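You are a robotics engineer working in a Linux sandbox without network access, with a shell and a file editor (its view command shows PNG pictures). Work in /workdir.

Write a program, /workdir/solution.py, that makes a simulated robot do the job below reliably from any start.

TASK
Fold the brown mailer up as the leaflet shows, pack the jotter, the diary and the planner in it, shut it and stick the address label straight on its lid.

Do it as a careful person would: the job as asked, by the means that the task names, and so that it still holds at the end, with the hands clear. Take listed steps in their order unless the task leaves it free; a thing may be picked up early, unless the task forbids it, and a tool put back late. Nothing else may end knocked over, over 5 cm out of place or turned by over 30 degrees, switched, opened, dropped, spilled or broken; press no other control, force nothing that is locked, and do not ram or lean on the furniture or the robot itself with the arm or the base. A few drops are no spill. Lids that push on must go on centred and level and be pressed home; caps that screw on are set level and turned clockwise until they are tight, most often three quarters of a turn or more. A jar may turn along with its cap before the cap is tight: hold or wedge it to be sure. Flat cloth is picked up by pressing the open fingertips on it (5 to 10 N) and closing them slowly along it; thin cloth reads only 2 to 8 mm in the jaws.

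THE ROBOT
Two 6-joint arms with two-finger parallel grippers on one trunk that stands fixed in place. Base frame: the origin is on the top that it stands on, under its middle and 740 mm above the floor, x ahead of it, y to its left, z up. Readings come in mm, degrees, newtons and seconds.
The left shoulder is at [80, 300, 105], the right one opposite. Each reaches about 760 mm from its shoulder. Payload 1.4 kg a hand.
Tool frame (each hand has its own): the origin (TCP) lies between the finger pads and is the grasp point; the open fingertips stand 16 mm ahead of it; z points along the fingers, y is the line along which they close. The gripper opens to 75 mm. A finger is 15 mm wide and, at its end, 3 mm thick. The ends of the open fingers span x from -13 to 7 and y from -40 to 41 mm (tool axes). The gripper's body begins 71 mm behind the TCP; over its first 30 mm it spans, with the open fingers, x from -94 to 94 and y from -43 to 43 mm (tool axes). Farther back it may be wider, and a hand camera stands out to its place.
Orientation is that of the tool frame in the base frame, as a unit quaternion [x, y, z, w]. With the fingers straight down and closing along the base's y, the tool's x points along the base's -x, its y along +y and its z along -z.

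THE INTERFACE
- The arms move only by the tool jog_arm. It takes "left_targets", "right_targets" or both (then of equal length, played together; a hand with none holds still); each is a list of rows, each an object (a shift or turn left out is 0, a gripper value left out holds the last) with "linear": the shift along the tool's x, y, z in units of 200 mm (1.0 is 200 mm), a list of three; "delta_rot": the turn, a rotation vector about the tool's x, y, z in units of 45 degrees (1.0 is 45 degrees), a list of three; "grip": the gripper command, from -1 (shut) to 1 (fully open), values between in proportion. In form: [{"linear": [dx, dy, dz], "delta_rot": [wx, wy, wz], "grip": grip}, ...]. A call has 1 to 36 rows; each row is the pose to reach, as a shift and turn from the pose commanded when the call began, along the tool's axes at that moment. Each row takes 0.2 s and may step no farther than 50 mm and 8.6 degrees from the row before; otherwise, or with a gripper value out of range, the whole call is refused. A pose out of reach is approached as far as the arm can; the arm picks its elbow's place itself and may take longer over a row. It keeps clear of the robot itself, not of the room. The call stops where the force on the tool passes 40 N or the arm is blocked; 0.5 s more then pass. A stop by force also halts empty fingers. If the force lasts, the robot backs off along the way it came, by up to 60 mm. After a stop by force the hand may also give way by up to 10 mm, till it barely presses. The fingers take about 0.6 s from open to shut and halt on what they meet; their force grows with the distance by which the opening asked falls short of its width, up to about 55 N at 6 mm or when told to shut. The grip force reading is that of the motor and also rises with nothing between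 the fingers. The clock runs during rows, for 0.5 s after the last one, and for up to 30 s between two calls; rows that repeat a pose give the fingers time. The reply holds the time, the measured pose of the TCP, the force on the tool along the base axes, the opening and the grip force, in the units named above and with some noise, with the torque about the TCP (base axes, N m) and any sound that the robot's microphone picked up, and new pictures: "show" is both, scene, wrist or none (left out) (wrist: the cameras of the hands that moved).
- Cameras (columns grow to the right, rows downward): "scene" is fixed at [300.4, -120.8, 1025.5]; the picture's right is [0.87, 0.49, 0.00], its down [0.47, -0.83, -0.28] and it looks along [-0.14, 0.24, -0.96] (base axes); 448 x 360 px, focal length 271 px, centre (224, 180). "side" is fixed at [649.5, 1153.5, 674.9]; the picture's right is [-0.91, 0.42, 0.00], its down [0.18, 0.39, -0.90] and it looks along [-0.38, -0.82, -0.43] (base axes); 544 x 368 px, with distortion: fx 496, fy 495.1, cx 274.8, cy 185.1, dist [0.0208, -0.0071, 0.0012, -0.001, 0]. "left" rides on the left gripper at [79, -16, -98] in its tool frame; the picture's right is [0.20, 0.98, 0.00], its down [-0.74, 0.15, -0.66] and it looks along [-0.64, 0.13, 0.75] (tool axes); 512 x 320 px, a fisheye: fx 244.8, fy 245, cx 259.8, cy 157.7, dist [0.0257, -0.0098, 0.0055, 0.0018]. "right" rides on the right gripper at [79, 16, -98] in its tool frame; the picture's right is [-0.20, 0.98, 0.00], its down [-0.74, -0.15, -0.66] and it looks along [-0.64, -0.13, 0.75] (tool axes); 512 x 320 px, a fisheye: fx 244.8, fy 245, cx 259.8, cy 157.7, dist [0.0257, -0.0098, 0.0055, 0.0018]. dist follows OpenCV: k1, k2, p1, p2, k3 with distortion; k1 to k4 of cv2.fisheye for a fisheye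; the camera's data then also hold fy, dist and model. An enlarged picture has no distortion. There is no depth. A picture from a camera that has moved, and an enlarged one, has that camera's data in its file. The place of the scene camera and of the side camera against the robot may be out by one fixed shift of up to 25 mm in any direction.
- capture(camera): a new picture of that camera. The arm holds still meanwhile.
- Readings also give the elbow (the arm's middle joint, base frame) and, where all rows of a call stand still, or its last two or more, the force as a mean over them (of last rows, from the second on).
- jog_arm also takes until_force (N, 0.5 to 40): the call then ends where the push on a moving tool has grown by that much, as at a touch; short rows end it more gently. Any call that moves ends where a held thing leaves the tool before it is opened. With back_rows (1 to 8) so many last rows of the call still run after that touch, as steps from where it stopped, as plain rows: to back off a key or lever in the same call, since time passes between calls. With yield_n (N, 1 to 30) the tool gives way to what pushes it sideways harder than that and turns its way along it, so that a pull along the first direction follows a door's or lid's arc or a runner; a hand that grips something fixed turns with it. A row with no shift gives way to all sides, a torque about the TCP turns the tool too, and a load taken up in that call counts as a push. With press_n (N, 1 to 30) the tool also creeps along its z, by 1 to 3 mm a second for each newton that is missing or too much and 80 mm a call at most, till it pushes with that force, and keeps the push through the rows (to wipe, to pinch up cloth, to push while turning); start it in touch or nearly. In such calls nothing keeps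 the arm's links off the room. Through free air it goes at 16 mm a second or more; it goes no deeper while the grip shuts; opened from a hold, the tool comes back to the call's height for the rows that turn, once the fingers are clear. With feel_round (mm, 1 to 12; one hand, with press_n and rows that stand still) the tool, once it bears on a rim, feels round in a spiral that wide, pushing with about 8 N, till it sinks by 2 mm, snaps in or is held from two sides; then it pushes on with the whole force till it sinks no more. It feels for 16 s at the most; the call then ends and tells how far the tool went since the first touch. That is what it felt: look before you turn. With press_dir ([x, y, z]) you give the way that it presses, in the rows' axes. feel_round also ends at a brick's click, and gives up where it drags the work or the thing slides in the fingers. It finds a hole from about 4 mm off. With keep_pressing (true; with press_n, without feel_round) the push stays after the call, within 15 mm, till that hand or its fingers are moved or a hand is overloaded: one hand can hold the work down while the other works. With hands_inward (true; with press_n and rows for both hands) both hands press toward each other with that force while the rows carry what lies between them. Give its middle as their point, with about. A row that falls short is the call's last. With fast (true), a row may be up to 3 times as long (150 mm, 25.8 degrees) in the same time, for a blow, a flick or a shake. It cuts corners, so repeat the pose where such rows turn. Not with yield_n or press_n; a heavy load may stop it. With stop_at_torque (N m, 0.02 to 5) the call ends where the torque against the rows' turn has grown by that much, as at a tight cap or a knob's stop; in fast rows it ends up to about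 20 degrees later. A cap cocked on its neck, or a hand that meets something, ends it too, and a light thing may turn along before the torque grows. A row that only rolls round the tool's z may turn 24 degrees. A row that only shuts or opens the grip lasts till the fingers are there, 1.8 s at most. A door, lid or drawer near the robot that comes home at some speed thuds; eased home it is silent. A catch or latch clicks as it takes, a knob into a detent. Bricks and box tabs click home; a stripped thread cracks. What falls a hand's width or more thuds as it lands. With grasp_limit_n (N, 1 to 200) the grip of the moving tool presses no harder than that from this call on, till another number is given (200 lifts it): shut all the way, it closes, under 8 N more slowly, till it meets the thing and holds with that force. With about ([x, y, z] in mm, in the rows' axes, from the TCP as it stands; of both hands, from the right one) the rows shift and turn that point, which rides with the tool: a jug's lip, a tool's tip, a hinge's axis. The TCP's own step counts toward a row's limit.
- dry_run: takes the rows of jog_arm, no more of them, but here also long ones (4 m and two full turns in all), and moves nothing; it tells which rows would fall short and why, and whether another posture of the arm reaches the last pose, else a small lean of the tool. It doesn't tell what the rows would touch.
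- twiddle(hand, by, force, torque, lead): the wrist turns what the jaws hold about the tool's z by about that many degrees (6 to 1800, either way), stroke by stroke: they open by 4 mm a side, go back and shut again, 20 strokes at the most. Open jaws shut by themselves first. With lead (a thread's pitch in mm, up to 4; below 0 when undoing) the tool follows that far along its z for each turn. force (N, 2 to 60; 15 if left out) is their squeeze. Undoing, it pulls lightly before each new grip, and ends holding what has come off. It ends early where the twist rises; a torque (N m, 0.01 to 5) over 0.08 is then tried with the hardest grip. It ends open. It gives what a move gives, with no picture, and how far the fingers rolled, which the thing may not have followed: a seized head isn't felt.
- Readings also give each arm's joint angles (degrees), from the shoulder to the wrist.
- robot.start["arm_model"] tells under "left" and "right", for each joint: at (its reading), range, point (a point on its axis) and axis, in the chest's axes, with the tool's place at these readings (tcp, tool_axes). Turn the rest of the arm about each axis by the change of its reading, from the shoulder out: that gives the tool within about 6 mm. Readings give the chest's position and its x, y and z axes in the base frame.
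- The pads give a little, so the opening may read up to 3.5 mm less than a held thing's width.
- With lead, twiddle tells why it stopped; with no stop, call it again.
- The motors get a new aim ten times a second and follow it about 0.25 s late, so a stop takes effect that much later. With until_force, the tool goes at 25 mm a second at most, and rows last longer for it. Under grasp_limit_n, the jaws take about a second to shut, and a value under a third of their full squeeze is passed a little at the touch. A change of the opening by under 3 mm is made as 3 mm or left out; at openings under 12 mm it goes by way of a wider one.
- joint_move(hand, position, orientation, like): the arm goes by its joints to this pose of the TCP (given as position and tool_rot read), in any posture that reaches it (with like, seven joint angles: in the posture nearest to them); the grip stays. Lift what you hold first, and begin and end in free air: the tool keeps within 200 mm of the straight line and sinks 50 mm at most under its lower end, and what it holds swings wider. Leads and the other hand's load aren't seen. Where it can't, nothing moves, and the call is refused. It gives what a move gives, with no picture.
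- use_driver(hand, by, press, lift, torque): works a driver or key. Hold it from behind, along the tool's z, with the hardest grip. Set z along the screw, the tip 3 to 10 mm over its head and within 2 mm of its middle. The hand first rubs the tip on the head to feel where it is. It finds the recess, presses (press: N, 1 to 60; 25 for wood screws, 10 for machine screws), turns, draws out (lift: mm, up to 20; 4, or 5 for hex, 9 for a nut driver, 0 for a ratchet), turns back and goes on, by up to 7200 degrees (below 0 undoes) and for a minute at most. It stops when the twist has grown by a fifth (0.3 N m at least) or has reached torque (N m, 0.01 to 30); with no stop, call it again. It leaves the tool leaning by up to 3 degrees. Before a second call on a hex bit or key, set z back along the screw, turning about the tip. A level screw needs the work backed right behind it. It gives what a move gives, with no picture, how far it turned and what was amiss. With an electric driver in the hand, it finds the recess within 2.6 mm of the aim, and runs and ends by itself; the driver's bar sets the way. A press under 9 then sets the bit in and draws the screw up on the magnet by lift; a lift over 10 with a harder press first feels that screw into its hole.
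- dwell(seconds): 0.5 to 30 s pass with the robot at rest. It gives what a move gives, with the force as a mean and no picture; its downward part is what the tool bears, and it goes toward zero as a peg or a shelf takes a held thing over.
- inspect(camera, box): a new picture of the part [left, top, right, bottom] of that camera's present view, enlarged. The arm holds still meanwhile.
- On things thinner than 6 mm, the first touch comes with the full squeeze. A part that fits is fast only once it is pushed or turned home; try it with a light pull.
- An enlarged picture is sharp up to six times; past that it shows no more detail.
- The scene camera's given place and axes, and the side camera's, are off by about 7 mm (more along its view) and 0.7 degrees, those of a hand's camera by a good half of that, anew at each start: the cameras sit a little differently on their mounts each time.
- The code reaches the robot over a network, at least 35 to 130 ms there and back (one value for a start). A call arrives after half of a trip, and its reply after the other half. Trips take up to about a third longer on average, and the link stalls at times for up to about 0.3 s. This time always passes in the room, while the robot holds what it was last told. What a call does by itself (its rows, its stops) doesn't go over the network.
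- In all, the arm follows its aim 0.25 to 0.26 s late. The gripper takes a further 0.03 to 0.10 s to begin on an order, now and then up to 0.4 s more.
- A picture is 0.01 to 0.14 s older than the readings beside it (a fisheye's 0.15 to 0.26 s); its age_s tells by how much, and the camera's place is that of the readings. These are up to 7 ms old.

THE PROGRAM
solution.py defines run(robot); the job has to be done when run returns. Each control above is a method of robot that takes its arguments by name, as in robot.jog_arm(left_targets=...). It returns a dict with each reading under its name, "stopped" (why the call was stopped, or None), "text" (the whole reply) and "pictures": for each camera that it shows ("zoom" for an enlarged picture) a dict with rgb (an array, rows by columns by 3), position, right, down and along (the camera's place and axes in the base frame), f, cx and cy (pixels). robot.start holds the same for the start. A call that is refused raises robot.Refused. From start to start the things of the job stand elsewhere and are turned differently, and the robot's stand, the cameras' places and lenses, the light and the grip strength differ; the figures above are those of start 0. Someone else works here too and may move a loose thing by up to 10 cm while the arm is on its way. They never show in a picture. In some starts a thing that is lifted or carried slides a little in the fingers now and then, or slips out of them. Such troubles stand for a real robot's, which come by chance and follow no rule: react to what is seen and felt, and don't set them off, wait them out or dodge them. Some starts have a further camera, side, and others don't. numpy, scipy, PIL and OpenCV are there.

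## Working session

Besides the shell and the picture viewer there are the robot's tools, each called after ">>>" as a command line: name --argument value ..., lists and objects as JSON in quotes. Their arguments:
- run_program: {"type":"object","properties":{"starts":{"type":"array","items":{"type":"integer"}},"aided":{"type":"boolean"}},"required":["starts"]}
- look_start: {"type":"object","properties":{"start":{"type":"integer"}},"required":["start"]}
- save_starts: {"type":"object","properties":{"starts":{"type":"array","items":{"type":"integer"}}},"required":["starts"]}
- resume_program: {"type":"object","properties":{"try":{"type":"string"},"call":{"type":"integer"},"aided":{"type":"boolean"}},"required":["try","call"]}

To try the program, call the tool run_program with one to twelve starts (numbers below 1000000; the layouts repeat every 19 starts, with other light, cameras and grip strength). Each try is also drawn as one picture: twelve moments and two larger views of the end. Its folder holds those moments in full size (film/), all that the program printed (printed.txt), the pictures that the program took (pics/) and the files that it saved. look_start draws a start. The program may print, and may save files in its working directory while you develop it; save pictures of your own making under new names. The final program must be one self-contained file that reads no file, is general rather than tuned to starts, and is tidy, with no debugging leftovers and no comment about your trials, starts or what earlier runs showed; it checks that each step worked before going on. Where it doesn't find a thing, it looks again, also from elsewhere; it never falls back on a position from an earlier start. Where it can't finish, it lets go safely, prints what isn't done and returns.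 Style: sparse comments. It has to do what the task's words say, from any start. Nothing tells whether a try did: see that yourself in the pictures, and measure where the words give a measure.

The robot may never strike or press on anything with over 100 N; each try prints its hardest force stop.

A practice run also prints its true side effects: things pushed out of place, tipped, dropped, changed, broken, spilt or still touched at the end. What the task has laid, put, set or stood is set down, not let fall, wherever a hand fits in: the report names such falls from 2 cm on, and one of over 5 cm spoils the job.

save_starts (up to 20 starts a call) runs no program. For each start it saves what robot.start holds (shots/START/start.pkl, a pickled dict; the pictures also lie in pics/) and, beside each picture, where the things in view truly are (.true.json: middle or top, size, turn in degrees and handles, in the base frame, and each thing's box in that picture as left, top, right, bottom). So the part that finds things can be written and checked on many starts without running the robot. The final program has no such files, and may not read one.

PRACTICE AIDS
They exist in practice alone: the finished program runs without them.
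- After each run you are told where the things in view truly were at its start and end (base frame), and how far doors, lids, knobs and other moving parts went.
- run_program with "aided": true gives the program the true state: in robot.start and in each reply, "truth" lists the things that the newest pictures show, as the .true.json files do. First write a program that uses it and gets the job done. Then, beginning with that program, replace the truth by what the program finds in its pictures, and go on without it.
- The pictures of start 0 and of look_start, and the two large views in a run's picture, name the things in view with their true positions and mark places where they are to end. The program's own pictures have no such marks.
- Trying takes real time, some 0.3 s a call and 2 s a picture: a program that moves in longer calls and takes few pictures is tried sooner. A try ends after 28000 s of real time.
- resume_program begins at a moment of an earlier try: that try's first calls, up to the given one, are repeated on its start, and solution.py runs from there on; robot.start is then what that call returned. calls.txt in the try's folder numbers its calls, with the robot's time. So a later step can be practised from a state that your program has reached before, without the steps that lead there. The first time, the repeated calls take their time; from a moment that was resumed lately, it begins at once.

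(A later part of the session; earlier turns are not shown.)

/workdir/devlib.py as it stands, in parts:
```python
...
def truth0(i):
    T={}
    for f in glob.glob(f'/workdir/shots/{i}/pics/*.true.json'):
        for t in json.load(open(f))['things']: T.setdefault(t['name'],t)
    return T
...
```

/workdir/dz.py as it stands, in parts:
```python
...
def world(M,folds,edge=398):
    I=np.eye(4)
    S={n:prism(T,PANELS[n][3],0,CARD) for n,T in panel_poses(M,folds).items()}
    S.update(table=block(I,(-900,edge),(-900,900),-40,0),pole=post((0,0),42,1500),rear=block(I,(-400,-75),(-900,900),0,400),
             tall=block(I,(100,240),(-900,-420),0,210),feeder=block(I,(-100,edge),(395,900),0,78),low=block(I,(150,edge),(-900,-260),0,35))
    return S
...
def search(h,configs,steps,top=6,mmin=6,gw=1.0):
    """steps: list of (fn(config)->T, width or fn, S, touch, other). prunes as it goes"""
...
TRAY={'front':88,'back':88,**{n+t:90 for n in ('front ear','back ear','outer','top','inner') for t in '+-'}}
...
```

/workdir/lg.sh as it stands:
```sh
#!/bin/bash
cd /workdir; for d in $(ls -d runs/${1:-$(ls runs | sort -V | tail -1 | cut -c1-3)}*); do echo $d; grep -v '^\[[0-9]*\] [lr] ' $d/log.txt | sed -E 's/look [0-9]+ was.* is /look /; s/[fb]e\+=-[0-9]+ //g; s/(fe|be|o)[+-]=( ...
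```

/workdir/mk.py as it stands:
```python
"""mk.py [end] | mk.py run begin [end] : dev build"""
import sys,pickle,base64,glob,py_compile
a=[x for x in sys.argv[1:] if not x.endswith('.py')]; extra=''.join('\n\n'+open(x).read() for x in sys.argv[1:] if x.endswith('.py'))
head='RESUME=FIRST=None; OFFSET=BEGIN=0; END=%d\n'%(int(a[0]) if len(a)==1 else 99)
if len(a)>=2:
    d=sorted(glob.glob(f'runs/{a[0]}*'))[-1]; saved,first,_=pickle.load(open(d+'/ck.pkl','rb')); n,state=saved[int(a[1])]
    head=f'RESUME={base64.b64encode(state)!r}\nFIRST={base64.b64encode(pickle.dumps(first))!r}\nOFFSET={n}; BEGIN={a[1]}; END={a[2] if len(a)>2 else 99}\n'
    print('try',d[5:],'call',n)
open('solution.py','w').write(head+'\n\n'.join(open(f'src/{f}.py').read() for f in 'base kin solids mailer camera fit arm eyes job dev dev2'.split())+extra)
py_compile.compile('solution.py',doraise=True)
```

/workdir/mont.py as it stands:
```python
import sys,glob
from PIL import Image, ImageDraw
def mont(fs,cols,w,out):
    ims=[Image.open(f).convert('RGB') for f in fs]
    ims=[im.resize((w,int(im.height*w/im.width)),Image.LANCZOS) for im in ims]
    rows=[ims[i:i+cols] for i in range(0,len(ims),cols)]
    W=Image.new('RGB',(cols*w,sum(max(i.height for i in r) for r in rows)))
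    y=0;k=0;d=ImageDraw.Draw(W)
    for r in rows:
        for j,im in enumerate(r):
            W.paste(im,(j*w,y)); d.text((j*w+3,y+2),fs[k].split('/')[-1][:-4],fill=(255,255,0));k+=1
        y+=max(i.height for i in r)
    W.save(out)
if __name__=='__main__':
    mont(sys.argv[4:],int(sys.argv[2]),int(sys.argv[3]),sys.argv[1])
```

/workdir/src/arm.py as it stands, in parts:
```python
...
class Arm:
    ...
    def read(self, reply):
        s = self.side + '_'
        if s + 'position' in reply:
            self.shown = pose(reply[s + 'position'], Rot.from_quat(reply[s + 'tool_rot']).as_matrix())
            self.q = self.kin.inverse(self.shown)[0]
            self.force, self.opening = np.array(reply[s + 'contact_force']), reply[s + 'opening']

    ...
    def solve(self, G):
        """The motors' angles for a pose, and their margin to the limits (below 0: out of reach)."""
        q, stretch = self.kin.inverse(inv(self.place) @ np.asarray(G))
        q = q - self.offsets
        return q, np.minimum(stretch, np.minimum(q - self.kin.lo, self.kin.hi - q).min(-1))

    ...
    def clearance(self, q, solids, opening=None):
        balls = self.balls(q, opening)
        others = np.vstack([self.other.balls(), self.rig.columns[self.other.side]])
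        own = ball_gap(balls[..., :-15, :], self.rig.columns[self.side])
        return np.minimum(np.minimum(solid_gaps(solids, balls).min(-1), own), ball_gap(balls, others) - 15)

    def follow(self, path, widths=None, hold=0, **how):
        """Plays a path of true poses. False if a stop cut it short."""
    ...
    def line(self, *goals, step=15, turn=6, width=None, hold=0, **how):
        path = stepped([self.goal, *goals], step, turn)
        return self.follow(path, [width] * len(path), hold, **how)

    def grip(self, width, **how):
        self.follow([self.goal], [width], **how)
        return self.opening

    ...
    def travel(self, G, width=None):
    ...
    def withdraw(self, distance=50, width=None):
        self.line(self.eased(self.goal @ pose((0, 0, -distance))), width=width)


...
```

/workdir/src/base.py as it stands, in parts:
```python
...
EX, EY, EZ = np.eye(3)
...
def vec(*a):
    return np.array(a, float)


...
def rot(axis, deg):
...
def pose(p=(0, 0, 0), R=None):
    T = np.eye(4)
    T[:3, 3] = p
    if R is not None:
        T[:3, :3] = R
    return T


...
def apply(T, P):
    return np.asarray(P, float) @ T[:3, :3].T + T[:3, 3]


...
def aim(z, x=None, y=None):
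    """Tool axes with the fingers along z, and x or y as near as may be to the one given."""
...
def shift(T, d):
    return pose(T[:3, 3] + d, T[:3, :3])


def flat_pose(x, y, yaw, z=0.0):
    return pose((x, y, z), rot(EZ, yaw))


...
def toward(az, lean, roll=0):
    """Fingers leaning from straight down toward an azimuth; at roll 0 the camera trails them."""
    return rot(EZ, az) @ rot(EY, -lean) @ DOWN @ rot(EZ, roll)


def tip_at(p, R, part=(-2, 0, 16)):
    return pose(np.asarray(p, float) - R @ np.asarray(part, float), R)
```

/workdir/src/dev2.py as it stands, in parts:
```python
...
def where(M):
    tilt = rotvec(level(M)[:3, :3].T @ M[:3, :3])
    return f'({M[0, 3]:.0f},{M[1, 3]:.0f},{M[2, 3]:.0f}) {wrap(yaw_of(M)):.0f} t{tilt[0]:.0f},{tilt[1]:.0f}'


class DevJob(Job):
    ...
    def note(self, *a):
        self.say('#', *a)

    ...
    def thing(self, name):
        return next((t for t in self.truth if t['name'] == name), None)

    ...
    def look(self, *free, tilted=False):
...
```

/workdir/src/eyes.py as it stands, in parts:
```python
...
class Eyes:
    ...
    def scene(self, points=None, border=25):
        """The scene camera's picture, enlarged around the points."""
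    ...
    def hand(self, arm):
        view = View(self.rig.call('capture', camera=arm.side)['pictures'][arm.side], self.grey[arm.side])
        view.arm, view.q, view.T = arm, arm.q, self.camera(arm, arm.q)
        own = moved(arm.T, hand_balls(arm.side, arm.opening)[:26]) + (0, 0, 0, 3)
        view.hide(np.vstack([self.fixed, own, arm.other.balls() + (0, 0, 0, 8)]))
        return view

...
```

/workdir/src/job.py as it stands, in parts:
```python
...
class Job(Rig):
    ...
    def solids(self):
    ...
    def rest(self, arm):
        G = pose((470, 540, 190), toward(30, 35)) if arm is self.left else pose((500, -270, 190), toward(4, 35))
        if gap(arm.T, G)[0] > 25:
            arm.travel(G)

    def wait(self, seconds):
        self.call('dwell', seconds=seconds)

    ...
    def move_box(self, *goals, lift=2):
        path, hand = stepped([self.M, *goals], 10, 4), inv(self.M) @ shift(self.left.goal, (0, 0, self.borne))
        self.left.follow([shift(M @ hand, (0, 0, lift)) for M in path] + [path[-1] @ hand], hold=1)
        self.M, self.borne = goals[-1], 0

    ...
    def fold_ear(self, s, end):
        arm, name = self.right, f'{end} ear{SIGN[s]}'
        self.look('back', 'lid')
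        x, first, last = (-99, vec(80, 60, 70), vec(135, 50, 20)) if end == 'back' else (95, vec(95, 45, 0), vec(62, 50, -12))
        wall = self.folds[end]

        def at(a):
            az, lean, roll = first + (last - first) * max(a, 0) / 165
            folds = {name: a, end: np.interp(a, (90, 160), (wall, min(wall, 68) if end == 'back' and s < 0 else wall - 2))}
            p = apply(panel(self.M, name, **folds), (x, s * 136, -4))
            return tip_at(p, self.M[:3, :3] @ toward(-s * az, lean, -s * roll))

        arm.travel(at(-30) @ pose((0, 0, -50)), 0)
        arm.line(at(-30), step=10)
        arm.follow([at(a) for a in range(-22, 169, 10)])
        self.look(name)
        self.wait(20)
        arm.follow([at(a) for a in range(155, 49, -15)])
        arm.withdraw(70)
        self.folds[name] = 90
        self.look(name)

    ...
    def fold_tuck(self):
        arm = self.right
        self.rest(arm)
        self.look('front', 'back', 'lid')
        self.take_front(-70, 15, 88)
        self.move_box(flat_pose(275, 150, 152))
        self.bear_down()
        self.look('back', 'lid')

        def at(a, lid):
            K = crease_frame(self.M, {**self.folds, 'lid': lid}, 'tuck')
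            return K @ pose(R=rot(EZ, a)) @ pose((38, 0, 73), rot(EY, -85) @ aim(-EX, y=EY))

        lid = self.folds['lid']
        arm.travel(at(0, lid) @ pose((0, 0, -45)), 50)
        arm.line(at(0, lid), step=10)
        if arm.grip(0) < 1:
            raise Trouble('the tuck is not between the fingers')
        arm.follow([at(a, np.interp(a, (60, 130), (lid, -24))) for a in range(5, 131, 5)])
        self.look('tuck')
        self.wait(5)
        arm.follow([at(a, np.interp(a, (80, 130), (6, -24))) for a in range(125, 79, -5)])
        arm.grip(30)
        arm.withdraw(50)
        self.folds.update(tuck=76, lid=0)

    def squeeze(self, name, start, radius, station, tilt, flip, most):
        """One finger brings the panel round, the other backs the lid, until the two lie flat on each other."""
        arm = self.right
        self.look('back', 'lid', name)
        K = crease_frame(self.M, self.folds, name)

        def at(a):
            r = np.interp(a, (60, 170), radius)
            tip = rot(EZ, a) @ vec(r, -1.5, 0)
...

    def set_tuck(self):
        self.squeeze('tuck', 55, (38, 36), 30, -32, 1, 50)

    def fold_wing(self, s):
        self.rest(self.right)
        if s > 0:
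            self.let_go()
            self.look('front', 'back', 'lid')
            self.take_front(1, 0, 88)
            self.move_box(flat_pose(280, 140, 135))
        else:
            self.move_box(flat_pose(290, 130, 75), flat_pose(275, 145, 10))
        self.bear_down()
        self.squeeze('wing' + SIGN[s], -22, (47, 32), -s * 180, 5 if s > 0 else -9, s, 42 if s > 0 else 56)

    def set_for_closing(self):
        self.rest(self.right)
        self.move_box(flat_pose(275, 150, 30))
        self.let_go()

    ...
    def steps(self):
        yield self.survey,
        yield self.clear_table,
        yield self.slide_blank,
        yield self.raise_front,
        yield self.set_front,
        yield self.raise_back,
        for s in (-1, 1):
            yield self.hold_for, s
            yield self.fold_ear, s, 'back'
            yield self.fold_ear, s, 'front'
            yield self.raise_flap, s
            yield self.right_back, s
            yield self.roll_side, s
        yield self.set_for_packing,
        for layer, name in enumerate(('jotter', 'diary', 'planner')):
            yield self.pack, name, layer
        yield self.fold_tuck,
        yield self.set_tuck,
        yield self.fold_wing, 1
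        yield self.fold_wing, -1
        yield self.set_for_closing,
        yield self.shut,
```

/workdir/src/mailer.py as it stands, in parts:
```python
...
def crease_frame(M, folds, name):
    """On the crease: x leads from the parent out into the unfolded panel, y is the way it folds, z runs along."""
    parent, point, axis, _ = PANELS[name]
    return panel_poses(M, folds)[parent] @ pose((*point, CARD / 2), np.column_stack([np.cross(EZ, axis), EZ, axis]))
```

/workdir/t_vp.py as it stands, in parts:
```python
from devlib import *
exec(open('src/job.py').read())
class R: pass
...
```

```bash
cd /workdir; ./lg.sh; awk '/stage .* set_for_closing/,0' $(ls -d runs/* | tail -1)/log.txt | grep -v '# look' | cut -c1-130
```

```text
runs/050_start1
[288] #### stage 19 pack['jotter', 0]
[289] # look (272,79,0) -155 t-0,-0 f=90 b=90 l=-4
[300] #### stage 20 pack['diary', 1]
[303] # look (276,78,0) -158 t0,-0 f=89 b=89 l=-4
[316] #### stage 21 pack['planner', 2]
[319] # look (279,79,0) -159 t0,-0 f=89 b=90 l=-5
[330] #### stage 22 fold_tuck
[333] # look (279,79,0) -160 t-0,-0 f=89 b=90 l=-5
[342] # look (272,149,1) 152 t0,0 f=88 b=90 l=-5
[349] # look (276,147,0) 153 t0,-0 f=87 b=85 l=-10 tk=121
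[353] #### stage 23 set_tuck
[354] # look (276,145,0) 152 t0,0 f=87 b=88 l=-2 tk=76
[359] # look (276,146,0) 152 t0,-0 f=87 b=88 l=-2 tk=76
[360] ! 926.6 [312, 84, 167] e [-3, 5, 9] 2 F [0, 0, 1] o 5.8 {'stopped': 'stopped in row 24 (right hand): the held thing left the tool; the commanded pose is now th'}
[363] # look (276,146,0) 152 t-0,-0 f=87 b=90 tk=172
[367] # look (276,146,0) 152 t0,-0 f=87 b=90 l=-4 tk=104
[367] #### stage 24 fold_wing[1]
[371] # look (276,146,0) 152 t-0,0 f=88 b=90 l=-4 tk=104
[381] # look (278,142,0) 135 t0,-0 f=88 b=90 l=-4
[386] # look (275,142,3) 134 t-0,3 f=91 b=91 w+=38 l=10
[389] # look (277,143,0) 135 t-0,-0 f=88 b=90 w+=172 l=-4 tk=104
[393] # look (277,143,0) 135 t-0,0 f=88 b=90 w+=104
[393] #### stage 25 fold_wing[-1]
[398] # look (269,146,0) 10 t-0,0 f=88 b=90 
[404] # look (269,146,2) 10 t-0,2 f=91 b=91 w-=46 l=7
[407] # look (270,146,0) 10 t-0,-0 f=88 b=90 w-=172 tk=104
[411] # look (269,146,0) 10 t-0,0 f=88 b=90 w-=104
[411] #### stage 26 set_for_closing
[416] #### stage 27 shut
[417] # look (276,150,0) 29 t-0,-0 f=88 b=90 w+=103 w-=103 tk=104
[423] # look (276,151,0) 29 t-0,0 f=88 b=90 w+=103 w-=103 tk=110
[424] ! 1141.5 [283, 164, 138] e [-15, -10, 24] 13 F [1, 1, 4] o 41.3 {'stopped': 'stopped in row 16 (left hand): the held thing left the tool; the commanded pose is now the'}
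[426] # look (276,150,0) 29 t-0,-0 f=88 b=91 w+=103 w-=103 l=56 tk=115
[428] # look (275,149,0) 29 t-0,-0 f=88 b=91 w+=103 w-=103 l=75 tk=114
[430] # look (275,149,0) 29 t-0,-0 f=88 b=91 w+=103 w-=103 l=92 tk=103
[432] # look (275,149,0) 29 t-0,-0 f=88 b=91 w+=103 w-=103 l=92 tk=104
[435] # look (275,148,0) 29 t-0,-0 f=89 b=91 w+=103 w-=103 l=89 tk=103
[437] # look (274,148,0) 29 t-0,-0 f=89 b=91 w+=103 w-=103 l=65 tk=104
[439] # look (274,148,0) 29 t-0,-0 f=89 b=91 w+=103 w-=103 l=65 tk=104
[411] #### stage 26 set_for_closing
[412] r 1118.6 [501, -275, 189] e [1, -5, -1] 0 F [0, 1, 0] o 60.0 
[413] r 1119.6 [499, -270, 189] e [-1, 0, -1] 0 F [0, -1, 0] o 60.0 
[414] l 1121.5 [330, 178, 46] e [1, -1, 0] 1 F [2, -1, 0] o 1.9 
[415] l 1122.5 [329, 178, 46] e [0, -1, 0] 1 F [0, 0, -1] o 21.1 
[416] l 1123.8 [331, 179, 100] e [0, -1, -1] 1 F [1, -1, -1] o 21.1 
[416] #### stage 27 shut
[418] l 1125.0 [331, 178, 101] e [0, -2, 0] 1 F [-1, 0, -1] o 70.1 
[419] l 1133.3 [202, 144, 210] e [3, -2, 3] 1 F [1, 0, 0] o 70.1 
[420] l 1134.0 [200, 145, 208] e [0, 0, 0] 0 F [1, 1, -2] o 70.1 
[421] l 1135.6 [230, 137, 175] e [0, 1, -1] 0 F [-1, -2, 2] o 70.1 
[422] l 1137.3 [228, 135, 169] e [1, 1, 1] 0 F [1, 1, 1] o 43.0 
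[424] ! 1141.5 [283, 164, 138] e [-15, -10, 24] 13 F [1, 1, 4] o 41.3 {'stopped': 'stopped in row 16 (left hand): the held thing l
[425] l 1143.0 [299, 172, 115] e [1, -2, 1] 1 F [-1, 0, 2] o 38.9 
[427] l 1145.3 [305, 175, 96] e [0, -2, 2] 1 F [3, 1, 3] o 33.8 
[429] l 1148.5 [306, 176, 76] e [-1, -2, 4] 2 F [0, 4, 14] o 43.7 
[431] l 1149.8 [306, 176, 74] e [-1, -2, 6] 2 F [-3, 5, 20] o 43.9 
[434] l 1171.9 [307, 175, 83] e [0, -3, -1] 1 F [1, 0, 0] o 43.9 
[436] l 1174.0 [307, 179, 132] e [0, 1, -1] 0 F [0, 0, -2] o 43.9 
```

```bash
cd /workdir
cat > /tmp/s2.py <<'E'
from dz import *
def vp(M,phi,rho,a,rl,station,tilt,flip,w=None):
    K=crease_frame(M,{**TRAY,'lid':phi},'tuck'); n=rot(EZ,a)@-EY; A=vec(-rl,-1.5,0)
    if w is None: w=(1.5-n@A)/(n@(rot(EZ,-rho)@EY))
    R=rot(EZ,-rho)@rot(EY,tilt)@aim(-EX,y=flip*EY)
    return K@tip_at(A+station*EZ,R,(-2,-flip*w/2,16)),w
for rho0 in (50,58):
 for m in [(275,150,y) for y in (20,30,40)]+[(300,150,30),(290,120,30),(290,180,30)]:
    M=flat_pose(*m)
    cfg=list(itertools.product((-45,-40,-35,-30,-25,-20),(1,),(0,)))
    steps=[]
    for phi,rho,a,rl,w,off in ((-6,rho0,60,22,72,35),(-6,rho0,60,22,72,0),(0,37,90,31,None,0),(5,30,114,36,None,0),(30,35,114,36,None,0),(67,41,114,36,None,0),(78,66,114,36,None,0),(96,100,114,36,44,0),(96,100,114,36,44,50)):
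        S=world(M,{**TRAY,'tuck':a,'lid':phi,'wing+':95,'wing-':95})
        steps.append(((lambda c,phi=phi,rho=rho,w=w,off=off,a=a,rl=rl: vp(M,phi,rho,a,rl,c[2],c[0],c[1],w)[0]@pose((0,0,-off))),vp(M,phi,rho,a,rl,0,0,1,w)[1],S,('tuck','lid','front'),None))
    print(rho0,m,search('l',cfg,steps,2,3))
E
python3 - < /tmp/s2.py
```

```text
50 (275, 150, 20) [(12, (-30, 1, 0), 12, 25, 'rear@4'), (9, (-35, 1, 0), 18, 9, 'rear@4')]
50 (275, 150, 30) [(5, (-30, 1, 0), 5, 17, 'rear@8'), (-1, (-35, 1, 0), 11, -1, 'rear@8')]
50 (275, 150, 40) []
50 (300, 150, 30) [(22, (-35, 1, 0), 25, 22, 'rear@8'), (17, (-30, 1, 0), 17, 33, 'lid@3')]
50 (290, 120, 30) [(17, (-35, 1, 0), 22, 17, 'pole@0'), (6, (-40, 1, 0), 24, 6, 'rear@8')]
50 (290, 180, 30) [(9, (-30, 1, 0), 9, 17, 'rear@4'), (4, (-25, 1, 0), 4, 33, 'tuck@4')]
58 (275, 150, 20) [(9, (-35, 1, 0), 11, 9, 'rear@4'), (4, (-30, 1, 0), 4, 25, 'rear@4')]
58 (275, 150, 30) []
58 (275, 150, 40) []
58 (300, 150, 30) [(18, (-35, 1, 0), 18, 22, 'rear@8'), (11, (-30, 1, 0), 11, 13, 'pole@0')]
58 (290, 120, 30) [(6, (-40, 1, 0), 17, 6, 'rear@8'), (3, (-35, 1, 0), 17, 3, 'pole@0')]
58 (290, 180, 30) [(0, (-35, 1, 0), 6, 0, 'rear@4')]
```

```bash
cd /workdir; python3 - <<'E'
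s=open('src/job.py').read()
def swap(a,b):
    global s
    assert s.count(a)>=1,a
    s=s.replace(a,b)
a=s.index("        arm.follow([at(a, np.interp(a, (60, 130), (lid, -24)))"); b=s.index("    def squeeze(")
s=s[:a]+'''        arm.follow([at(a, np.interp(a, (60, 105), (lid, -16))) for a in range(5, 106, 5)], hold=1)
        self.look('tuck')
        arm.follow([at(a, np.interp(a, (60, 105), (3, -16))) for a in range(100, 59, -5)])
        arm.grip(30)
        arm.withdraw(50)
        self.folds.update(tuck=58, lid=0)

'''+s[b:]
a=s.index("    def set_tuck"); b=s.index("    def fold_wing")
s=s[:a]+s[b:]
swap("        yield self.set_tuck,\n","")
swap("self.move_box(flat_pose(275, 150, 30))","self.move_box(flat_pose(292, 150, 25))")
a=s.index("        lid = self.folds['lid']\n\n        def at(a, width=None)"); b=s.index("        self.wait(20)\n        arm.line(shift(arm.goal, (0, 0, 15))")
s=s[:a]+'''        rest = self.folds['lid']

        def at(lid, tuck=114, width=None):
            K = crease_frame(self.M, {**self.folds, 'lid': lid}, 'tuck')
            lean = np.interp(lid, (5, 68, 78, 96), (30, 41, 66, 100)) + 0.42 * (114 - tuck)
            tip, out = vec(0.25 * (114 - tuck) - 36, -1.5, 0), rot(EZ, tuck) @ -EY
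            width = width or (1.5 - out @ tip) / (out @ rot(EZ, -lean) @ EY)
            return K @ tip_at(tip, rot(EZ, -lean) @ rot(EY, -33) @ aim(-EX, y=EY), (-2, -width / 2, 16)), width

        def play(steps, **how):
            arm.follow(*map(list, zip(*steps)), **how)

        G, width = at(rest - 3, 58, 75)
        arm.travel(G @ pose((0, 0, -40)), width)
        arm.line(G, step=10)
        self.look('lid')
        play([at(rest + (a - 60) / 5, a) for a in range(60, 115, 3)], hold=1)
        self.look('lid')
        play(map(at, range(12, 69, 3)))
        self.look('lid')
        play(map(at, range(68, 79, 2)))
        self.look('lid')
        play([at(a, width=46) for a in range(80, 97, 2)], hold=3)
        self.look('lid')
'''+s[b:]
open('src/job.py','w').write(s)
E
python3 mk.py 050 22
```

```text
try 050_start1 call 330
```

>>> resume_program --try "050_start1" --call 330 --aided true

```text
start 1: the program ran to its end; ended at 1128 s after 97 calls; force stops 0; side effects: order flap is still touched; picture: runs/051_start1/film.png
truly, at the start (base frame, mm): brown mailer middle [240.0, 153.0, 2.0], turned 84.0 degrees; jotter middle [303.0, -129.0, 8.0], turned 105.0 degrees; brown mailer inside top [236.0, 154.0, 3.0], turned 84.0 degrees; diary middle [193.0, -196.0, 8.0], turned 93.0 degrees; planner middle [83.0, -112.0, 8.0], turned 106.0 degrees; address label middle [217.0, 475.0, 75.0], turned 107.0 degrees; brown mailer right front ear middle [341.0, 265.0, 2.0], turned to -0.0 degrees (shut 90.0, open 0.0); spare roller middle [258.0, -350.0, 17.0], turned 90.0 degrees; brown mailer right wall top middle [256.0, 319.0, 2.0], turned to 0.0 degrees (shut 90.0, open 0.0); brown mailer right outer wall middle [253.0, 284.0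, 2.0], turned to -0.0 degrees (shut 90.0, open 0.0); brown mailer right inner wall middle [259.0, 354.0, 2.0], turned to 0.0 degrees (shut 90.0, open 0.0); brown mailer front wall middle [331.0, 144.0, 2.0], turned to 0.0 degrees (shut 90.0, open 0.0); brown mailer right back ear middle [162.0, 283.0, 2.0], turned to 0.0 degrees (shut 90.0, open 0.0); nylon spacer middle [198.0, -500.0, 122.0], turned 90.0 degrees; rubber roller middle [198.0, -500.0, 145.0], turned 90.0 degrees; worn roller middle [198.0, -500.0, 99.0], turned 90.0 degrees
truly, at the end (base frame, mm): jotter middle [267.0, 125.0, 11.0], turned 29.0 degrees; diary middle [267.0, 128.0, 26.0], turned 28.0 degrees; planner middle [264.0, 128.0, 42.0], turned 28.0 degrees; address label middle [217.0, 475.0, 75.0], turned 107.0 degrees; brown mailer tuck flap middle [323.0, 153.0, 122.0], turned to 43.2 degrees (shut 90.0, open 0.0); brown mailer lid middle [254.0, 120.0, 97.0], turned to 56.7 degrees (shut 90.0, open 0.0); brown mailer right lid wing middle [230.0, 199.0, 77.0], turned to 103.2 degrees (shut 90.0, open 0.0); brown mailer front wall middle [314.0, 149.0, 34.0], turned to 91.1 degrees (shut 90.0, open 0.0); brown mailer right wall top middle [221.0, 209.0, 67.0], turned to 82.7 degrees (shut 90.0, open 0.0); brown mailer left lid wing middle [300.0, 52.0, 77.0], turned to 103.2 degrees (shut 90.0, open 0.0); brown mailer right inner wall middle [222.0, 206.0, 35.0], turned to 96.6 degrees (shut 90.0, open 0.0); brown mailer left wall top middle [303.0, 38.0, 67.0], turned to 77.3 degrees (shut 90.0, open 0.0); brown mailer right outer wall middle [219.0, 212.0, 34.0], turned to 89.6 degrees (shut 90.0, open 0.0); brown mailer back wall middle [209.0, 98.0, 34.0], turned to 91.2 degrees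 (shut 90.0, open 0.0); brown mailer left inner wall middle [301.0, 41.0, 36.0], turned to 101.9 degrees (shut 90.0, open 0.0); brown mailer left outer wall middle [304.0, 35.0, 34.0], turned to 89.7 degrees (shut 90.0, open 0.0)
truly, parts that move: brown mailer right front ear turns from 90 (shut) to 0 (open) degrees: -0 at the start, -0 to 89.5 on the way, 89.5 at the end; brown mailer right wall top turns from 90 (shut) to 0 (open) degrees: 0 at the start, 0 to 82.7 on the way, 82.7 at the end; brown mailer right outer wall turns from 90 (shut) to 0 (open) degrees: -0 at the start, -0 to 89.6 on the way, 89.6 at the end; brown mailer right inner wall turns from 90 (shut) to 0 (open) degrees: 0 at the start, 0 to 97.5 on the way, 96.6 at the end; brown mailer front wall turns from 90 (shut) to 0 (open) degrees: 0 at the start, 0 to 91.2 on the way, 91.1 at the end; brown mailer right back ear turns from 90 (shut) to 0 (open) degrees: 0 at the start, 0 to 0 on the way, 0 at the end; brown mailer right lid wing turns from 90 (shut) to 0 (open) degrees: 1.4 at the start, 1.3 to 172 on the way, 103.2 at the end; brown mailer left lid wing turns from 90 (shut) to 0 (open) degrees: 1.2 at the start, 0.2 to 172 on the way, 103.2 at the end
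```

```bash
cd /workdir; ./lg.sh; awk '/stage .* shut/,0' $(ls -d runs/* | tail -1)/log.txt | grep -v '# look' | cut -c1-130
```

```text
runs/051_start1
[330] #### stage 22 fold_tuck
[333] # look (280,79,0) -160 t-0,-0 b=91 l=-6
[343] # look (273,150,0) 152 t0,0 f=89 b=90 l=-5
[349] # look (273,150,0) 153 t0,-0 f=88 b=86 l=-8 tk=100
[352] #### stage 23 fold_wing[1]
[358] # look (270,149,0) 151 t0,-0 f=88 b=88 l=-4 tk=51
[367] # look (278,141,0) 136 t0,0 f=88 b=88 l=-4
[372] # look (278,141,0) 136 t0,0 f=88 b=89 w+=57 l=-3 tk=41
[375] # look (279,141,0) 136 t0,-0 f=88 b=90 w+=172 l=-6 tk=40
[379] # look (279,141,0) 136 t0,-0 f=88 b=90 w+=104 l=-5
[379] #### stage 24 fold_wing[-1]
[385] # look (274,150,0) 9 t-0,-0 f=89 b=90 w+=104 l=-5
[391] # look (273,150,2) 9 t-0,2 f=91 b=91 w-=45 l=4
[392] ! 1021.1 [225, 67, 123] e [3, -2, -1] 1 F [-1, -1, 0] o 5.5 {'stopped': 'stopped in row 24 (right hand): the held thing left the tool; the commanded pose is now th'}
[395] # look (273,151,0) 9 t-0,-0 f=89 b=91 w-=172 l=-5 tk=40
[399] # look (273,151,0) 9 t-0,0 f=89 b=90 w-=104 l=-4
[399] #### stage 25 set_for_closing
[405] #### stage 26 shut
[406] # look (294,149,0) 24 t-0,-0 f=89 b=90 w+=103 w-=104 l=-4
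[410] # look (294,149,0) 24 t0,-0 b=90 w+=103 w-=104 l=-3 tk=42
[412] # look (294,149,0) 24 t0,-0 f=89 b=91 w+=103 w-=103 l=11 tk=93
[413] ! 1084.2 [300, 160, 151] e [-22, -13, 49] 31 F [-1, 1, 2] o 41.0 {'stopped': 'stopped in row 8 (left hand): the held thing left the tool; the commanded pose is now the '}
[415] # look (280,141,-0) 25 t-0,-0 f=89 b=91 w+=103 w-=103 l=70 tk=75
[416] ! 1088.4 [317, 168, 98] e [6, 1, 7] 13 F [1, 1, 1] o 39.1 {'stopped': 'stopped in row 1 (left hand): the held thing left the tool; the commanded pose is now the '}
[418] # look (264,134,0) 25 t-0,-0 f=89 b=91 w+=103 w-=103 l=79 tk=53
[420] # look (260,132,0) 26 t-0,-0 f=90 b=91 w+=103 w-=103 l=87 tk=28
[423] # look (261,131,0) 26 t-0,0 f=91 b=91 w+=103 w-=103 l=85 tk=41
[425] # look (261,131,0) 26 t-0,0 f=91 b=91 w+=103 w-=103 l=57 tk=43
[427] # look (261,131,0) 26 t-0,0 f=91 b=91 w+=103 w-=103 l=57 tk=43
[405] #### stage 26 shut
[407] l 1068.0 [351, 171, 103] e [1, 0, 2] 1 F [-1, 0, -1] o 74.6 
[408] l 1075.9 [196, 139, 214] e [-1, -2, 0] 1 F [2, 1, -2] o 74.6 
[409] l 1077.5 [231, 133, 199] e [-1, 1, 1] 0 F [-2, -2, 2] o 74.6 
[411] l 1082.1 [263, 144, 173] e [6, 0, 8] 3 F [-1, 2, 1] o 44.4 
[413] ! 1084.2 [300, 160, 151] e [-22, -13, 49] 31 F [-1, 1, 2] o 41.0 {'stopped': 'stopped in row 8 (left hand): the held thing l
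[414] l 1086.9 [327, 172, 103] e [5, -1, 1] 2 F [-2, 0, 2] o 39.1 
[416] ! 1088.4 [317, 168, 98] e [6, 1, 7] 13 F [1, 1, 1] o 39.1 {'stopped': 'stopped in row 1 (left hand): the held thing left the
[417] l 1090.0 [312, 166, 93] e [1, -2, 2] 1 F [3, 0, 3] o 36.0 
[419] l 1093.0 [299, 160, 80] e [1, -1, 8] 1 F [-3, 9, 24] o 45.8 
[422] l 1115.2 [300, 159, 88] e [2, -2, 1] 1 F [0, 1, 2] o 46.1 
[424] l 1117.2 [298, 161, 136] e [-1, -1, -1] 0 F [-1, 0, -2] o 46.1 
```

```bash
cd /workdir; python3 - <<'E'
s=open('src/job.py').read()
def swap(a,b):
    global s
    assert s.count(a)>=1,a
    s=s.replace(a,b)
a=s.index("        arm.follow([at(a, np.interp(a, (60, 105), (lid, -16)))"); b=s.index("    def squeeze(")
s=s[:a]+'''        arm.follow([at(a, np.interp(a, (60, 130), (lid, -24))) for a in range(5, 136, 5)])
        self.look('tuck')
        self.wait(15)
        arm.follow([at(a, np.interp(a, (80, 130), (6, -24))) for a in range(130, 79, -5)])
        arm.grip(30)
        arm.withdraw(50)
        self.folds.update(tuck=76, lid=0)

'''+s[b:]
swap("""            return K @ tip_at(tip, rot(EZ, -lean) @ rot(EY, -33)""","""            tip -= np.interp(tuck, (66, 85), (0, 6)) * np.interp(lid, (50, 70), (1, 0.3)) * rot(EZ, lean - 38) @ EX
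            return K @ tip_at(tip, rot(EZ, -lean) @ rot(EY, -33)""")
swap("rot(EZ, lean - 38) @ EX","rot(EZ, -25) @ EX")
swap("at(rest - 3, 58, 75)","at(rest - 3, 64, 75)")
swap("[at(rest + (a - 60) / 5, a) for a in range(60, 115, 3)]","[at(rest + (a - 66) / 5, a) for a in range(66, 115, 3)]")
open('src/job.py','w').write(s)
E
python3 mk.py 050 22
```

```text
try 050_start1 call 330
```

>>> resume_program --try "050_start1" --call 330 --aided true

```text
start 1: the program ran to its end; ended at 1144 s after 95 calls; force stops 0; side effects: none; picture: runs/052_start1/film.png
truly, at the start (base frame, mm): brown mailer middle [240.0, 153.0, 2.0], turned 84.0 degrees; jotter middle [303.0, -129.0, 8.0], turned 105.0 degrees; brown mailer inside top [236.0, 154.0, 3.0], turned 84.0 degrees; diary middle [193.0, -196.0, 8.0], turned 93.0 degrees; planner middle [83.0, -112.0, 8.0], turned 106.0 degrees; address label middle [217.0, 475.0, 75.0], turned 107.0 degrees; brown mailer right front ear middle [341.0, 265.0, 2.0], turned to -0.0 degrees (shut 90.0, open 0.0); spare roller middle [258.0, -350.0, 17.0], turned 90.0 degrees; brown mailer right wall top middle [256.0, 319.0, 2.0], turned to 0.0 degrees (shut 90.0, open 0.0); brown mailer right outer wall middle [253.0, 284.0, 2.0], turned to -0.0 degrees (shut 90.0, open 0.0); brown mailer right inner wall middle [259.0, 354.0, 2.0], turned to 0.0 degrees (shut 90.0, open 0.0); brown mailer front wall middle [331.0, 144.0, 2.0], turned to 0.0 degrees (shut 90.0, open 0.0); brown mailer right back ear middle [162.0, 283.0, 2.0], turned to 0.0 degrees (shut 90.0, open 0.0); nylon spacer middle [198.0, -500.0, 122.0], turned 90.0 degrees; rubber roller middle [198.0, -500.0, 145.0], turned 90.0 degrees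; worn roller middle [198.0, -500.0, 99.0], turned 90.0 degrees
truly, at the end (base frame, mm): brown mailer middle [293.0, 138.0, 2.0], turned 113.0 degrees; address label middle [217.0, 475.0, 75.0], turned 107.0 degrees; brown mailer lid middle [293.0, 138.0, 64.0], turned to 91.1 degrees (shut 90.0, open 0.0); brown mailer front wall middle [348.0, 162.0, 34.0], turned to 88.3 degrees (shut 90.0, open 0.0); brown mailer tuck flap middle [345.0, 160.0, 33.0], turned to 88.5 degrees (shut 90.0, open 0.0); brown mailer right wall top middle [256.0, 226.0, 67.0], turned to 82.8 degrees (shut 90.0, open 0.0); brown mailer right lid wing middle [261.0, 213.0, 41.0], turned to 103.1 degrees (shut 90.0, open 0.0); brown mailer right front ear middle [287.0, 239.0, 33.0], turned to 89.5 degrees (shut 90.0, open 0.0); brown mailer left wall top middle [331.0, 51.0, 67.0], turned to 77.4 degrees (shut 90.0, open 0.0); brown mailer right inner wall middle [258.0, 222.0, 35.0], turned to 96.5 degrees (shut 90.0, open 0.0); brown mailer right outer wall middle [255.0, 229.0, 34.0], turned to 89.6 degrees (shut 90.0, open 0.0); brown mailer left lid wing middle [325.0, 63.0, 41.0], turned to 103.1 degrees (shut 90.0, open 0.0); brown mailer back wall middle [240.0, 115.0, 34.0], turned to 91.2 degrees (shut 90.0, open 0.0); brown mailer left front ear middle [362.0, 64.0, 33.0], turned to 89.5 degrees (shut 90.0, open 0.0); brown mailer left inner wall middle [329.0, 54.0, 36.0], turned to 101.8 degrees (shut 90.0, open 0.0); brown mailer left outer wall middle [332.0, 48.0, 34.0], turned to 89.7 degrees (shut 90.0, open 0.0)
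truly, parts that move: brown mailer right front ear turns from 90 (shut) to 0 (open) degrees: -0 at the start, -0 to 89.5 on the way, 89.5 at the end; brown mailer right wall top turns from 90 (shut) to 0 (open) degrees: 0 at the start, 0 to 82.8 on the way, 82.8 at the end; brown mailer right outer wall turns from 90 (shut) to 0 (open) degrees: -0 at the start, -0 to 89.6 on the way, 89.6 at the end; brown mailer right inner wall turns from 90 (shut) to 0 (open) degrees: 0 at the start, 0 to 97.4 on the way, 96.5 at the end; brown mailer front wall turns from 90 (shut) to 0 (open) degrees: 0 at the start, 0 to 91.2 on the way, 88.3 at the end; brown mailer right back ear turns from 90 (shut) to 0 (open) degrees: 0 at the start, 0 to 0 on the way, 0 at the end; brown mailer lid turns from 90 (shut) to 0 (open) degrees: -5.4 at the start, -10.4 to 91.2 on the way, 91.1 at the end; brown mailer back wall turns from 90 (shut) to 0 (open) degrees: 90.1 at the start, 84.3 to 91.2 on the way, 91.2 at the end
```

```bash
cd /workdir; ./lg.sh; awk '/stage .* shut/,0' $(ls -d runs/* | tail -1)/log.txt | grep -v '# look' | cut -c1-130
```

```text
runs/052_start1
[330] #### stage 22 fold_tuck
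[333] # look (279,79,0) -160 t-0,0 f=89 b=90 l=-6
[342] # look (271,150,0) 152 t-0,0 f=88 b=90 l=-5
[348] # look (274,150,0) 152 t0,-0 f=88 b=84 l=-10 tk=128
[352] #### stage 23 fold_wing[1]
[357] # look (275,150,0) 152 t0,0 f=88 b=89 l=-3 tk=77
[366] # look (279,141,0) 135 t0,0 f=88 b=89 l=-3 tk=85
[371] # look (276,142,3) 134 t0,3 f=91 b=91 w+=24 l=12
[372] ! 962.9 [272, 48, 124] e [-1, 3, 2] 1 F [-1, 1, 0] o 5.8 {'stopped': 'stopped in row 25 (right hand): the held thing left the tool; the commanded pose is now th'}
[374] # look (279,142,0) 135 t-0,0 f=88 b=90 w+=172 l=-4 tk=84
[378] # look (279,142,0) 135 t-0,0 f=88 b=90 w+=104 l=-2
[378] #### stage 24 fold_wing[-1]
[385] # look (270,146,0) 10 t-0,-0 f=88 b=90 
[391] # look (270,147,2) 10 t-0,2 f=90 b=91 w-=47 l=7
[394] # look (270,147,0) 10 t-0,-0 f=88 b=91 w-=172 tk=76
[398] # look (270,147,0) 10 t-0,0 f=88 b=90 w-=104
[398] #### stage 25 set_for_closing
[403] #### stage 26 shut
[404] # look (294,149,0) 24 t0,-0 f=88 b=90 w+=103 w-=104 tk=76
[410] # look (294,149,0) 24 t0,0 b=90 w+=103 w-=104 tk=76
[412] # look (294,149,0) 24 t0,-0 f=88 b=91 w+=103 w-=103 l=11 tk=110
[414] # look (293,148,0) 24 t0,-0 f=88 b=91 w+=103 w-=103 l=66 tk=115
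[416] # look (292,147,0) 24 t-0,-0 f=88 b=91 w+=103 w-=103 l=76 tk=108
[418] # look (292,147,0) 24 t-0,-0 f=88 b=91 w+=103 w-=103 l=91 tk=88
[421] # look (292,146,0) 24 t-0,0 f=88 b=91 w+=103 w-=103 l=91 tk=88
[423] # look (292,146,0) 24 t-0,0 f=88 b=91 w+=103 w-=103 l=91 tk=88
[425] # look (292,146,0) 24 t-0,0 f=88 b=91 w+=103 w-=103 l=91 tk=88
[403] #### stage 26 shut
[405] l 1082.8 [353, 174, 99] e [2, -2, -2] 1 F [-1, 1, 0] o 74.6 
[406] l 1091.5 [238, 149, 288] e [33, 4, 73] 25 F [2, 1, -1] o 74.6 
[407] l 1093.5 [204, 147, 215] e [-1, 2, 0] 0 F [0, -1, 2] o 74.6 
[408] l 1094.5 [206, 144, 214] e [0, 0, -1] 0 F [0, 0, -1] o 74.6 
[409] l 1095.8 [239, 134, 195] e [0, -2, -1] 0 F [-2, -2, 3] o 74.6 
[411] l 1100.0 [266, 142, 164] e [5, -3, 6] 2 F [-2, 0, 2] o 42.0 
[413] l 1104.5 [326, 169, 101] e [3, -4, 2] 1 F [-3, 0, 1] o 37.7 
[415] l 1106.3 [327, 167, 94] e [2, -5, 3] 2 F [4, 1, 4] o 36.0 
[417] l 1109.4 [327, 168, 78] e [1, -5, 6] 1 F [-1, 6, 17] o 45.8 
[420] l 1131.6 [325, 170, 87] e [-1, -3, 1] 0 F [2, -1, 0] o 45.8 
[422] l 1133.6 [326, 171, 137] e [0, -2, 1] 0 F [0, 0, -2] o 45.8 
```

```bash
cd /workdir
cat > exp/l1.py <<'E'
def peek(self):
    self.eyes.scene()
    t = self.thing('address label')
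    L = self.gauge @ flat_pose(*t['centre'][:2], t['yaw'] - 90, 75)
    self.note('label', where(L), t)
    self.eyes.scene(apply(L, [(-70, -70, 0), (70, 70, 0)]), 5)
    arm = self.left
    for p, R in (((90, -110, 20), toward(130, 75)), ((20, -140, 10), toward(90, 80)), ((120, -60, 60), toward(150, 40))):
        for roll in (0, 90, -90, 180):
            G = L @ pose(p, R @ rot(EZ, roll))
            if arm.solve(G)[1] > 3 and arm.clearance(arm.solve(G)[0], self.solids()) > 3:
                arm.travel(G, 75)
                self.eyes.hand(arm)
                self.note('view', p, roll)
                break
    self.rest(arm)
_steps = Job.steps
def steps(self):
    yield from list(_steps(self))[:27]
    yield self.peek,
Job.peek, Job.steps = peek, steps
E
python3 mk.py 052 27 exp/l1.py
python3 - <<'E'
from devlib import *
for i in range(19):
    T=truth0(i); t=T['address label']; print(i,t['centre'],t['yaw'],[ (k,v['centre'],v['size']) for k,v in T.items() if 'disp' in k or 'feed' in k or 'print' in k])
E
```

```text
try 052_start1 call 425
0 [49.0, 506.0, 75.0] 91.0 []
1 [217.0, 475.0, 75.0] 107.0 []
2 [236.0, 465.0, 75.0] 100.0 [('label feeder', [194.0, 458.0, 38.0], [120.0, 118.0, 75.0])]
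3 [224.0, 481.0, 75.0] 107.0 []
4 [235.0, 454.0, 75.0] 83.0 [('label feeder', [192.0, 460.0, 38.0], [120.0, 118.0, 75.0])]
5 [176.0, 510.0, 75.0] 111.0 []
6 [332.0, 460.0, 75.0] 85.0 [('label feeder', [289.0, 464.0, 38.0], [120.0, 118.0, 75.0])]
7 [135.0, 531.0, 75.0] 84.0 []
8 [156.0, 511.0, 75.0] 91.0 []
9 [253.0, 509.0, 75.0] 85.0 []
10 [281.0, 514.0, 75.0] 90.0 [('label feeder', [238.0, 514.0, 38.0], [120.0, 118.0, 75.0])]
11 [305.0, 462.0, 75.0] 79.0 [('label feeder', [263.0, 470.0, 38.0], [120.0, 118.0, 75.0])]
12 [141.0, 469.0, 75.0] 60.0 []
13 [215.0, 479.0, 75.0] 105.0 []
14 [192.0, 459.0, 75.0] 118.0 []
15 [121.0, 635.0, 75.0] 101.0 []
16 [317.0, 451.0, 75.0] 78.0 [('label feeder', [275.0, 459.0, 38.0], [120.0, 118.0, 75.0])]
17 [240.0, 514.0, 75.0] 90.0 []
18 [65.0, 536.0, 75.0] 104.0 []
```

>>> resume_program --try "052_start1" --call 425 --aided true

```text
start 1: the program ran to its end; ended at 1149 s after 3 calls; force stops 0; side effects: none; picture: runs/053_start1/film.png
truly, at the start (base frame, mm): brown mailer middle [240.0, 153.0, 2.0], turned 84.0 degrees; jotter middle [303.0, -129.0, 8.0], turned 105.0 degrees; brown mailer inside top [236.0, 154.0, 3.0], turned 84.0 degrees; diary middle [193.0, -196.0, 8.0], turned 93.0 degrees; planner middle [83.0, -112.0, 8.0], turned 106.0 degrees; address label middle [217.0, 475.0, 75.0], turned 107.0 degrees; brown mailer right front ear middle [341.0, 265.0, 2.0], turned to -0.0 degrees (shut 90.0, open 0.0); spare roller middle [258.0, -350.0, 17.0], turned 90.0 degrees; brown mailer right wall top middle [256.0, 319.0, 2.0], turned to 0.0 degrees (shut 90.0, open 0.0); brown mailer right outer wall middle [253.0, 284.0, 2.0], turned to -0.0 degrees (shut 90.0, open 0.0); brown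 mailer right inner wall middle [259.0, 354.0, 2.0], turned to 0.0 degrees (shut 90.0, open 0.0); brown mailer front wall middle [331.0, 144.0, 2.0], turned to 0.0 degrees (shut 90.0, open 0.0); brown mailer right back ear middle [162.0, 283.0, 2.0], turned to 0.0 degrees (shut 90.0, open 0.0); nylon spacer middle [198.0, -500.0, 122.0], turned 90.0 degrees; rubber roller middle [198.0, -500.0, 145.0], turned 90.0 degrees; worn roller middle [198.0, -500.0, 99.0], turned 90.0 degrees
truly, at the end (base frame, mm): address label middle [217.0, 475.0, 75.0], turned 107.0 degrees; spare roller middle [258.0, -350.0, 17.0], turned 90.0 degrees; label feeder middle [176.0, 462.0, 38.0], turned 107.0 degrees; worn roller middle [198.0, -500.0, 99.0], turned 90.0 degrees; brown mailer left wall top middle [331.0, 51.0, 67.0], turned to 77.4 degrees (shut 90.0, open 0.0); brown mailer right wall top middle [256.0, 226.0, 67.0], turned to 82.8 degrees (shut 90.0, open 0.0); brown mailer left outer wall middle [332.0, 48.0, 34.0], turned to 89.7 degrees (shut 90.0, open 0.0); rubber roller middle [198.0, -500.0, 53.0], turned 90.0 degrees; brown mailer right outer wall middle [255.0, 229.0, 34.0], turned to 89.6 degrees (shut 90.0, open 0.0); brown mailer left inner wall middle [329.0, 54.0, 36.0], turned to 101.8 degrees (shut 90.0, open 0.0); brown mailer right inner wall middle [258.0, 222.0, 35.0], turned to 96.5 degrees (shut 90.0, open 0.0); brown mailer right lid wing middle [261.0, 213.0, 41.0], turned to 103.1 degrees (shut 90.0, open 0.0); brown mailer left lid wing middle [325.0, 63.0, 41.0], turned to 103.1 degrees (shut 90.0, open 0.0); brown mailer front wall middle [348.0, 162.0, 34.0], turned to 88.3 degrees (shut 90.0, open 0.0); brown mailer tuck flap middle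 [345.0, 160.0, 33.0], turned to 88.5 degrees (shut 90.0, open 0.0); brown mailer lid middle [293.0, 138.0, 64.0], turned to 91.1 degrees (shut 90.0, open 0.0)
truly, parts that move: brown mailer right front ear turns from 90 (shut) to 0 (open) degrees: -0 at the start, -0 to 89.5 on the way, 89.5 at the end; brown mailer right wall top turns from 90 (shut) to 0 (open) degrees: 0 at the start, 0 to 82.8 on the way, 82.8 at the end; brown mailer right outer wall turns from 90 (shut) to 0 (open) degrees: -0 at the start, -0 to 89.6 on the way, 89.6 at the end; brown mailer right inner wall turns from 90 (shut) to 0 (open) degrees: 0 at the start, 0 to 97.4 on the way, 96.5 at the end; brown mailer front wall turns from 90 (shut) to 0 (open) degrees: 0 at the start, 0 to 91.2 on the way, 88.3 at the end; brown mailer right back ear turns from 90 (shut) to 0 (open) degrees: 0 at the start, 0 to 0 on the way, 0 at the end; brown mailer lid turns from 90 (shut) to 0 (open) degrees: -5.4 at the start, -10.4 to 91.2 on the way, 91.1 at the end; brown mailer back wall turns from 90 (shut) to 0 (open) degrees: 90.1 at the start, 84.2 to 91.2 on the way, 91.2 at the end
```

```bash
cd /workdir; W=330 ./lg.sh; d=$(ls -d runs/* | tail -1); ls $d/pics | grep png; python3 mont.py v/a.png 2 700 $(ls $d/pics/*.png | tail -4)
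```

```text
runs/053_start1
[425] #### stage 27 peek
[426] # label (212,482,75) 18 t0,0 {'name': 'address label', 'centre': [217.0, 475.0, 75.0], 'size': [58.0, 80.0, 0.0], 'yaw': 107.0, 'tilt': 0, 'foot_top_z': [75.0, 76.0]}
490_zoom.png
491_scene.png
492_zoom.png
```

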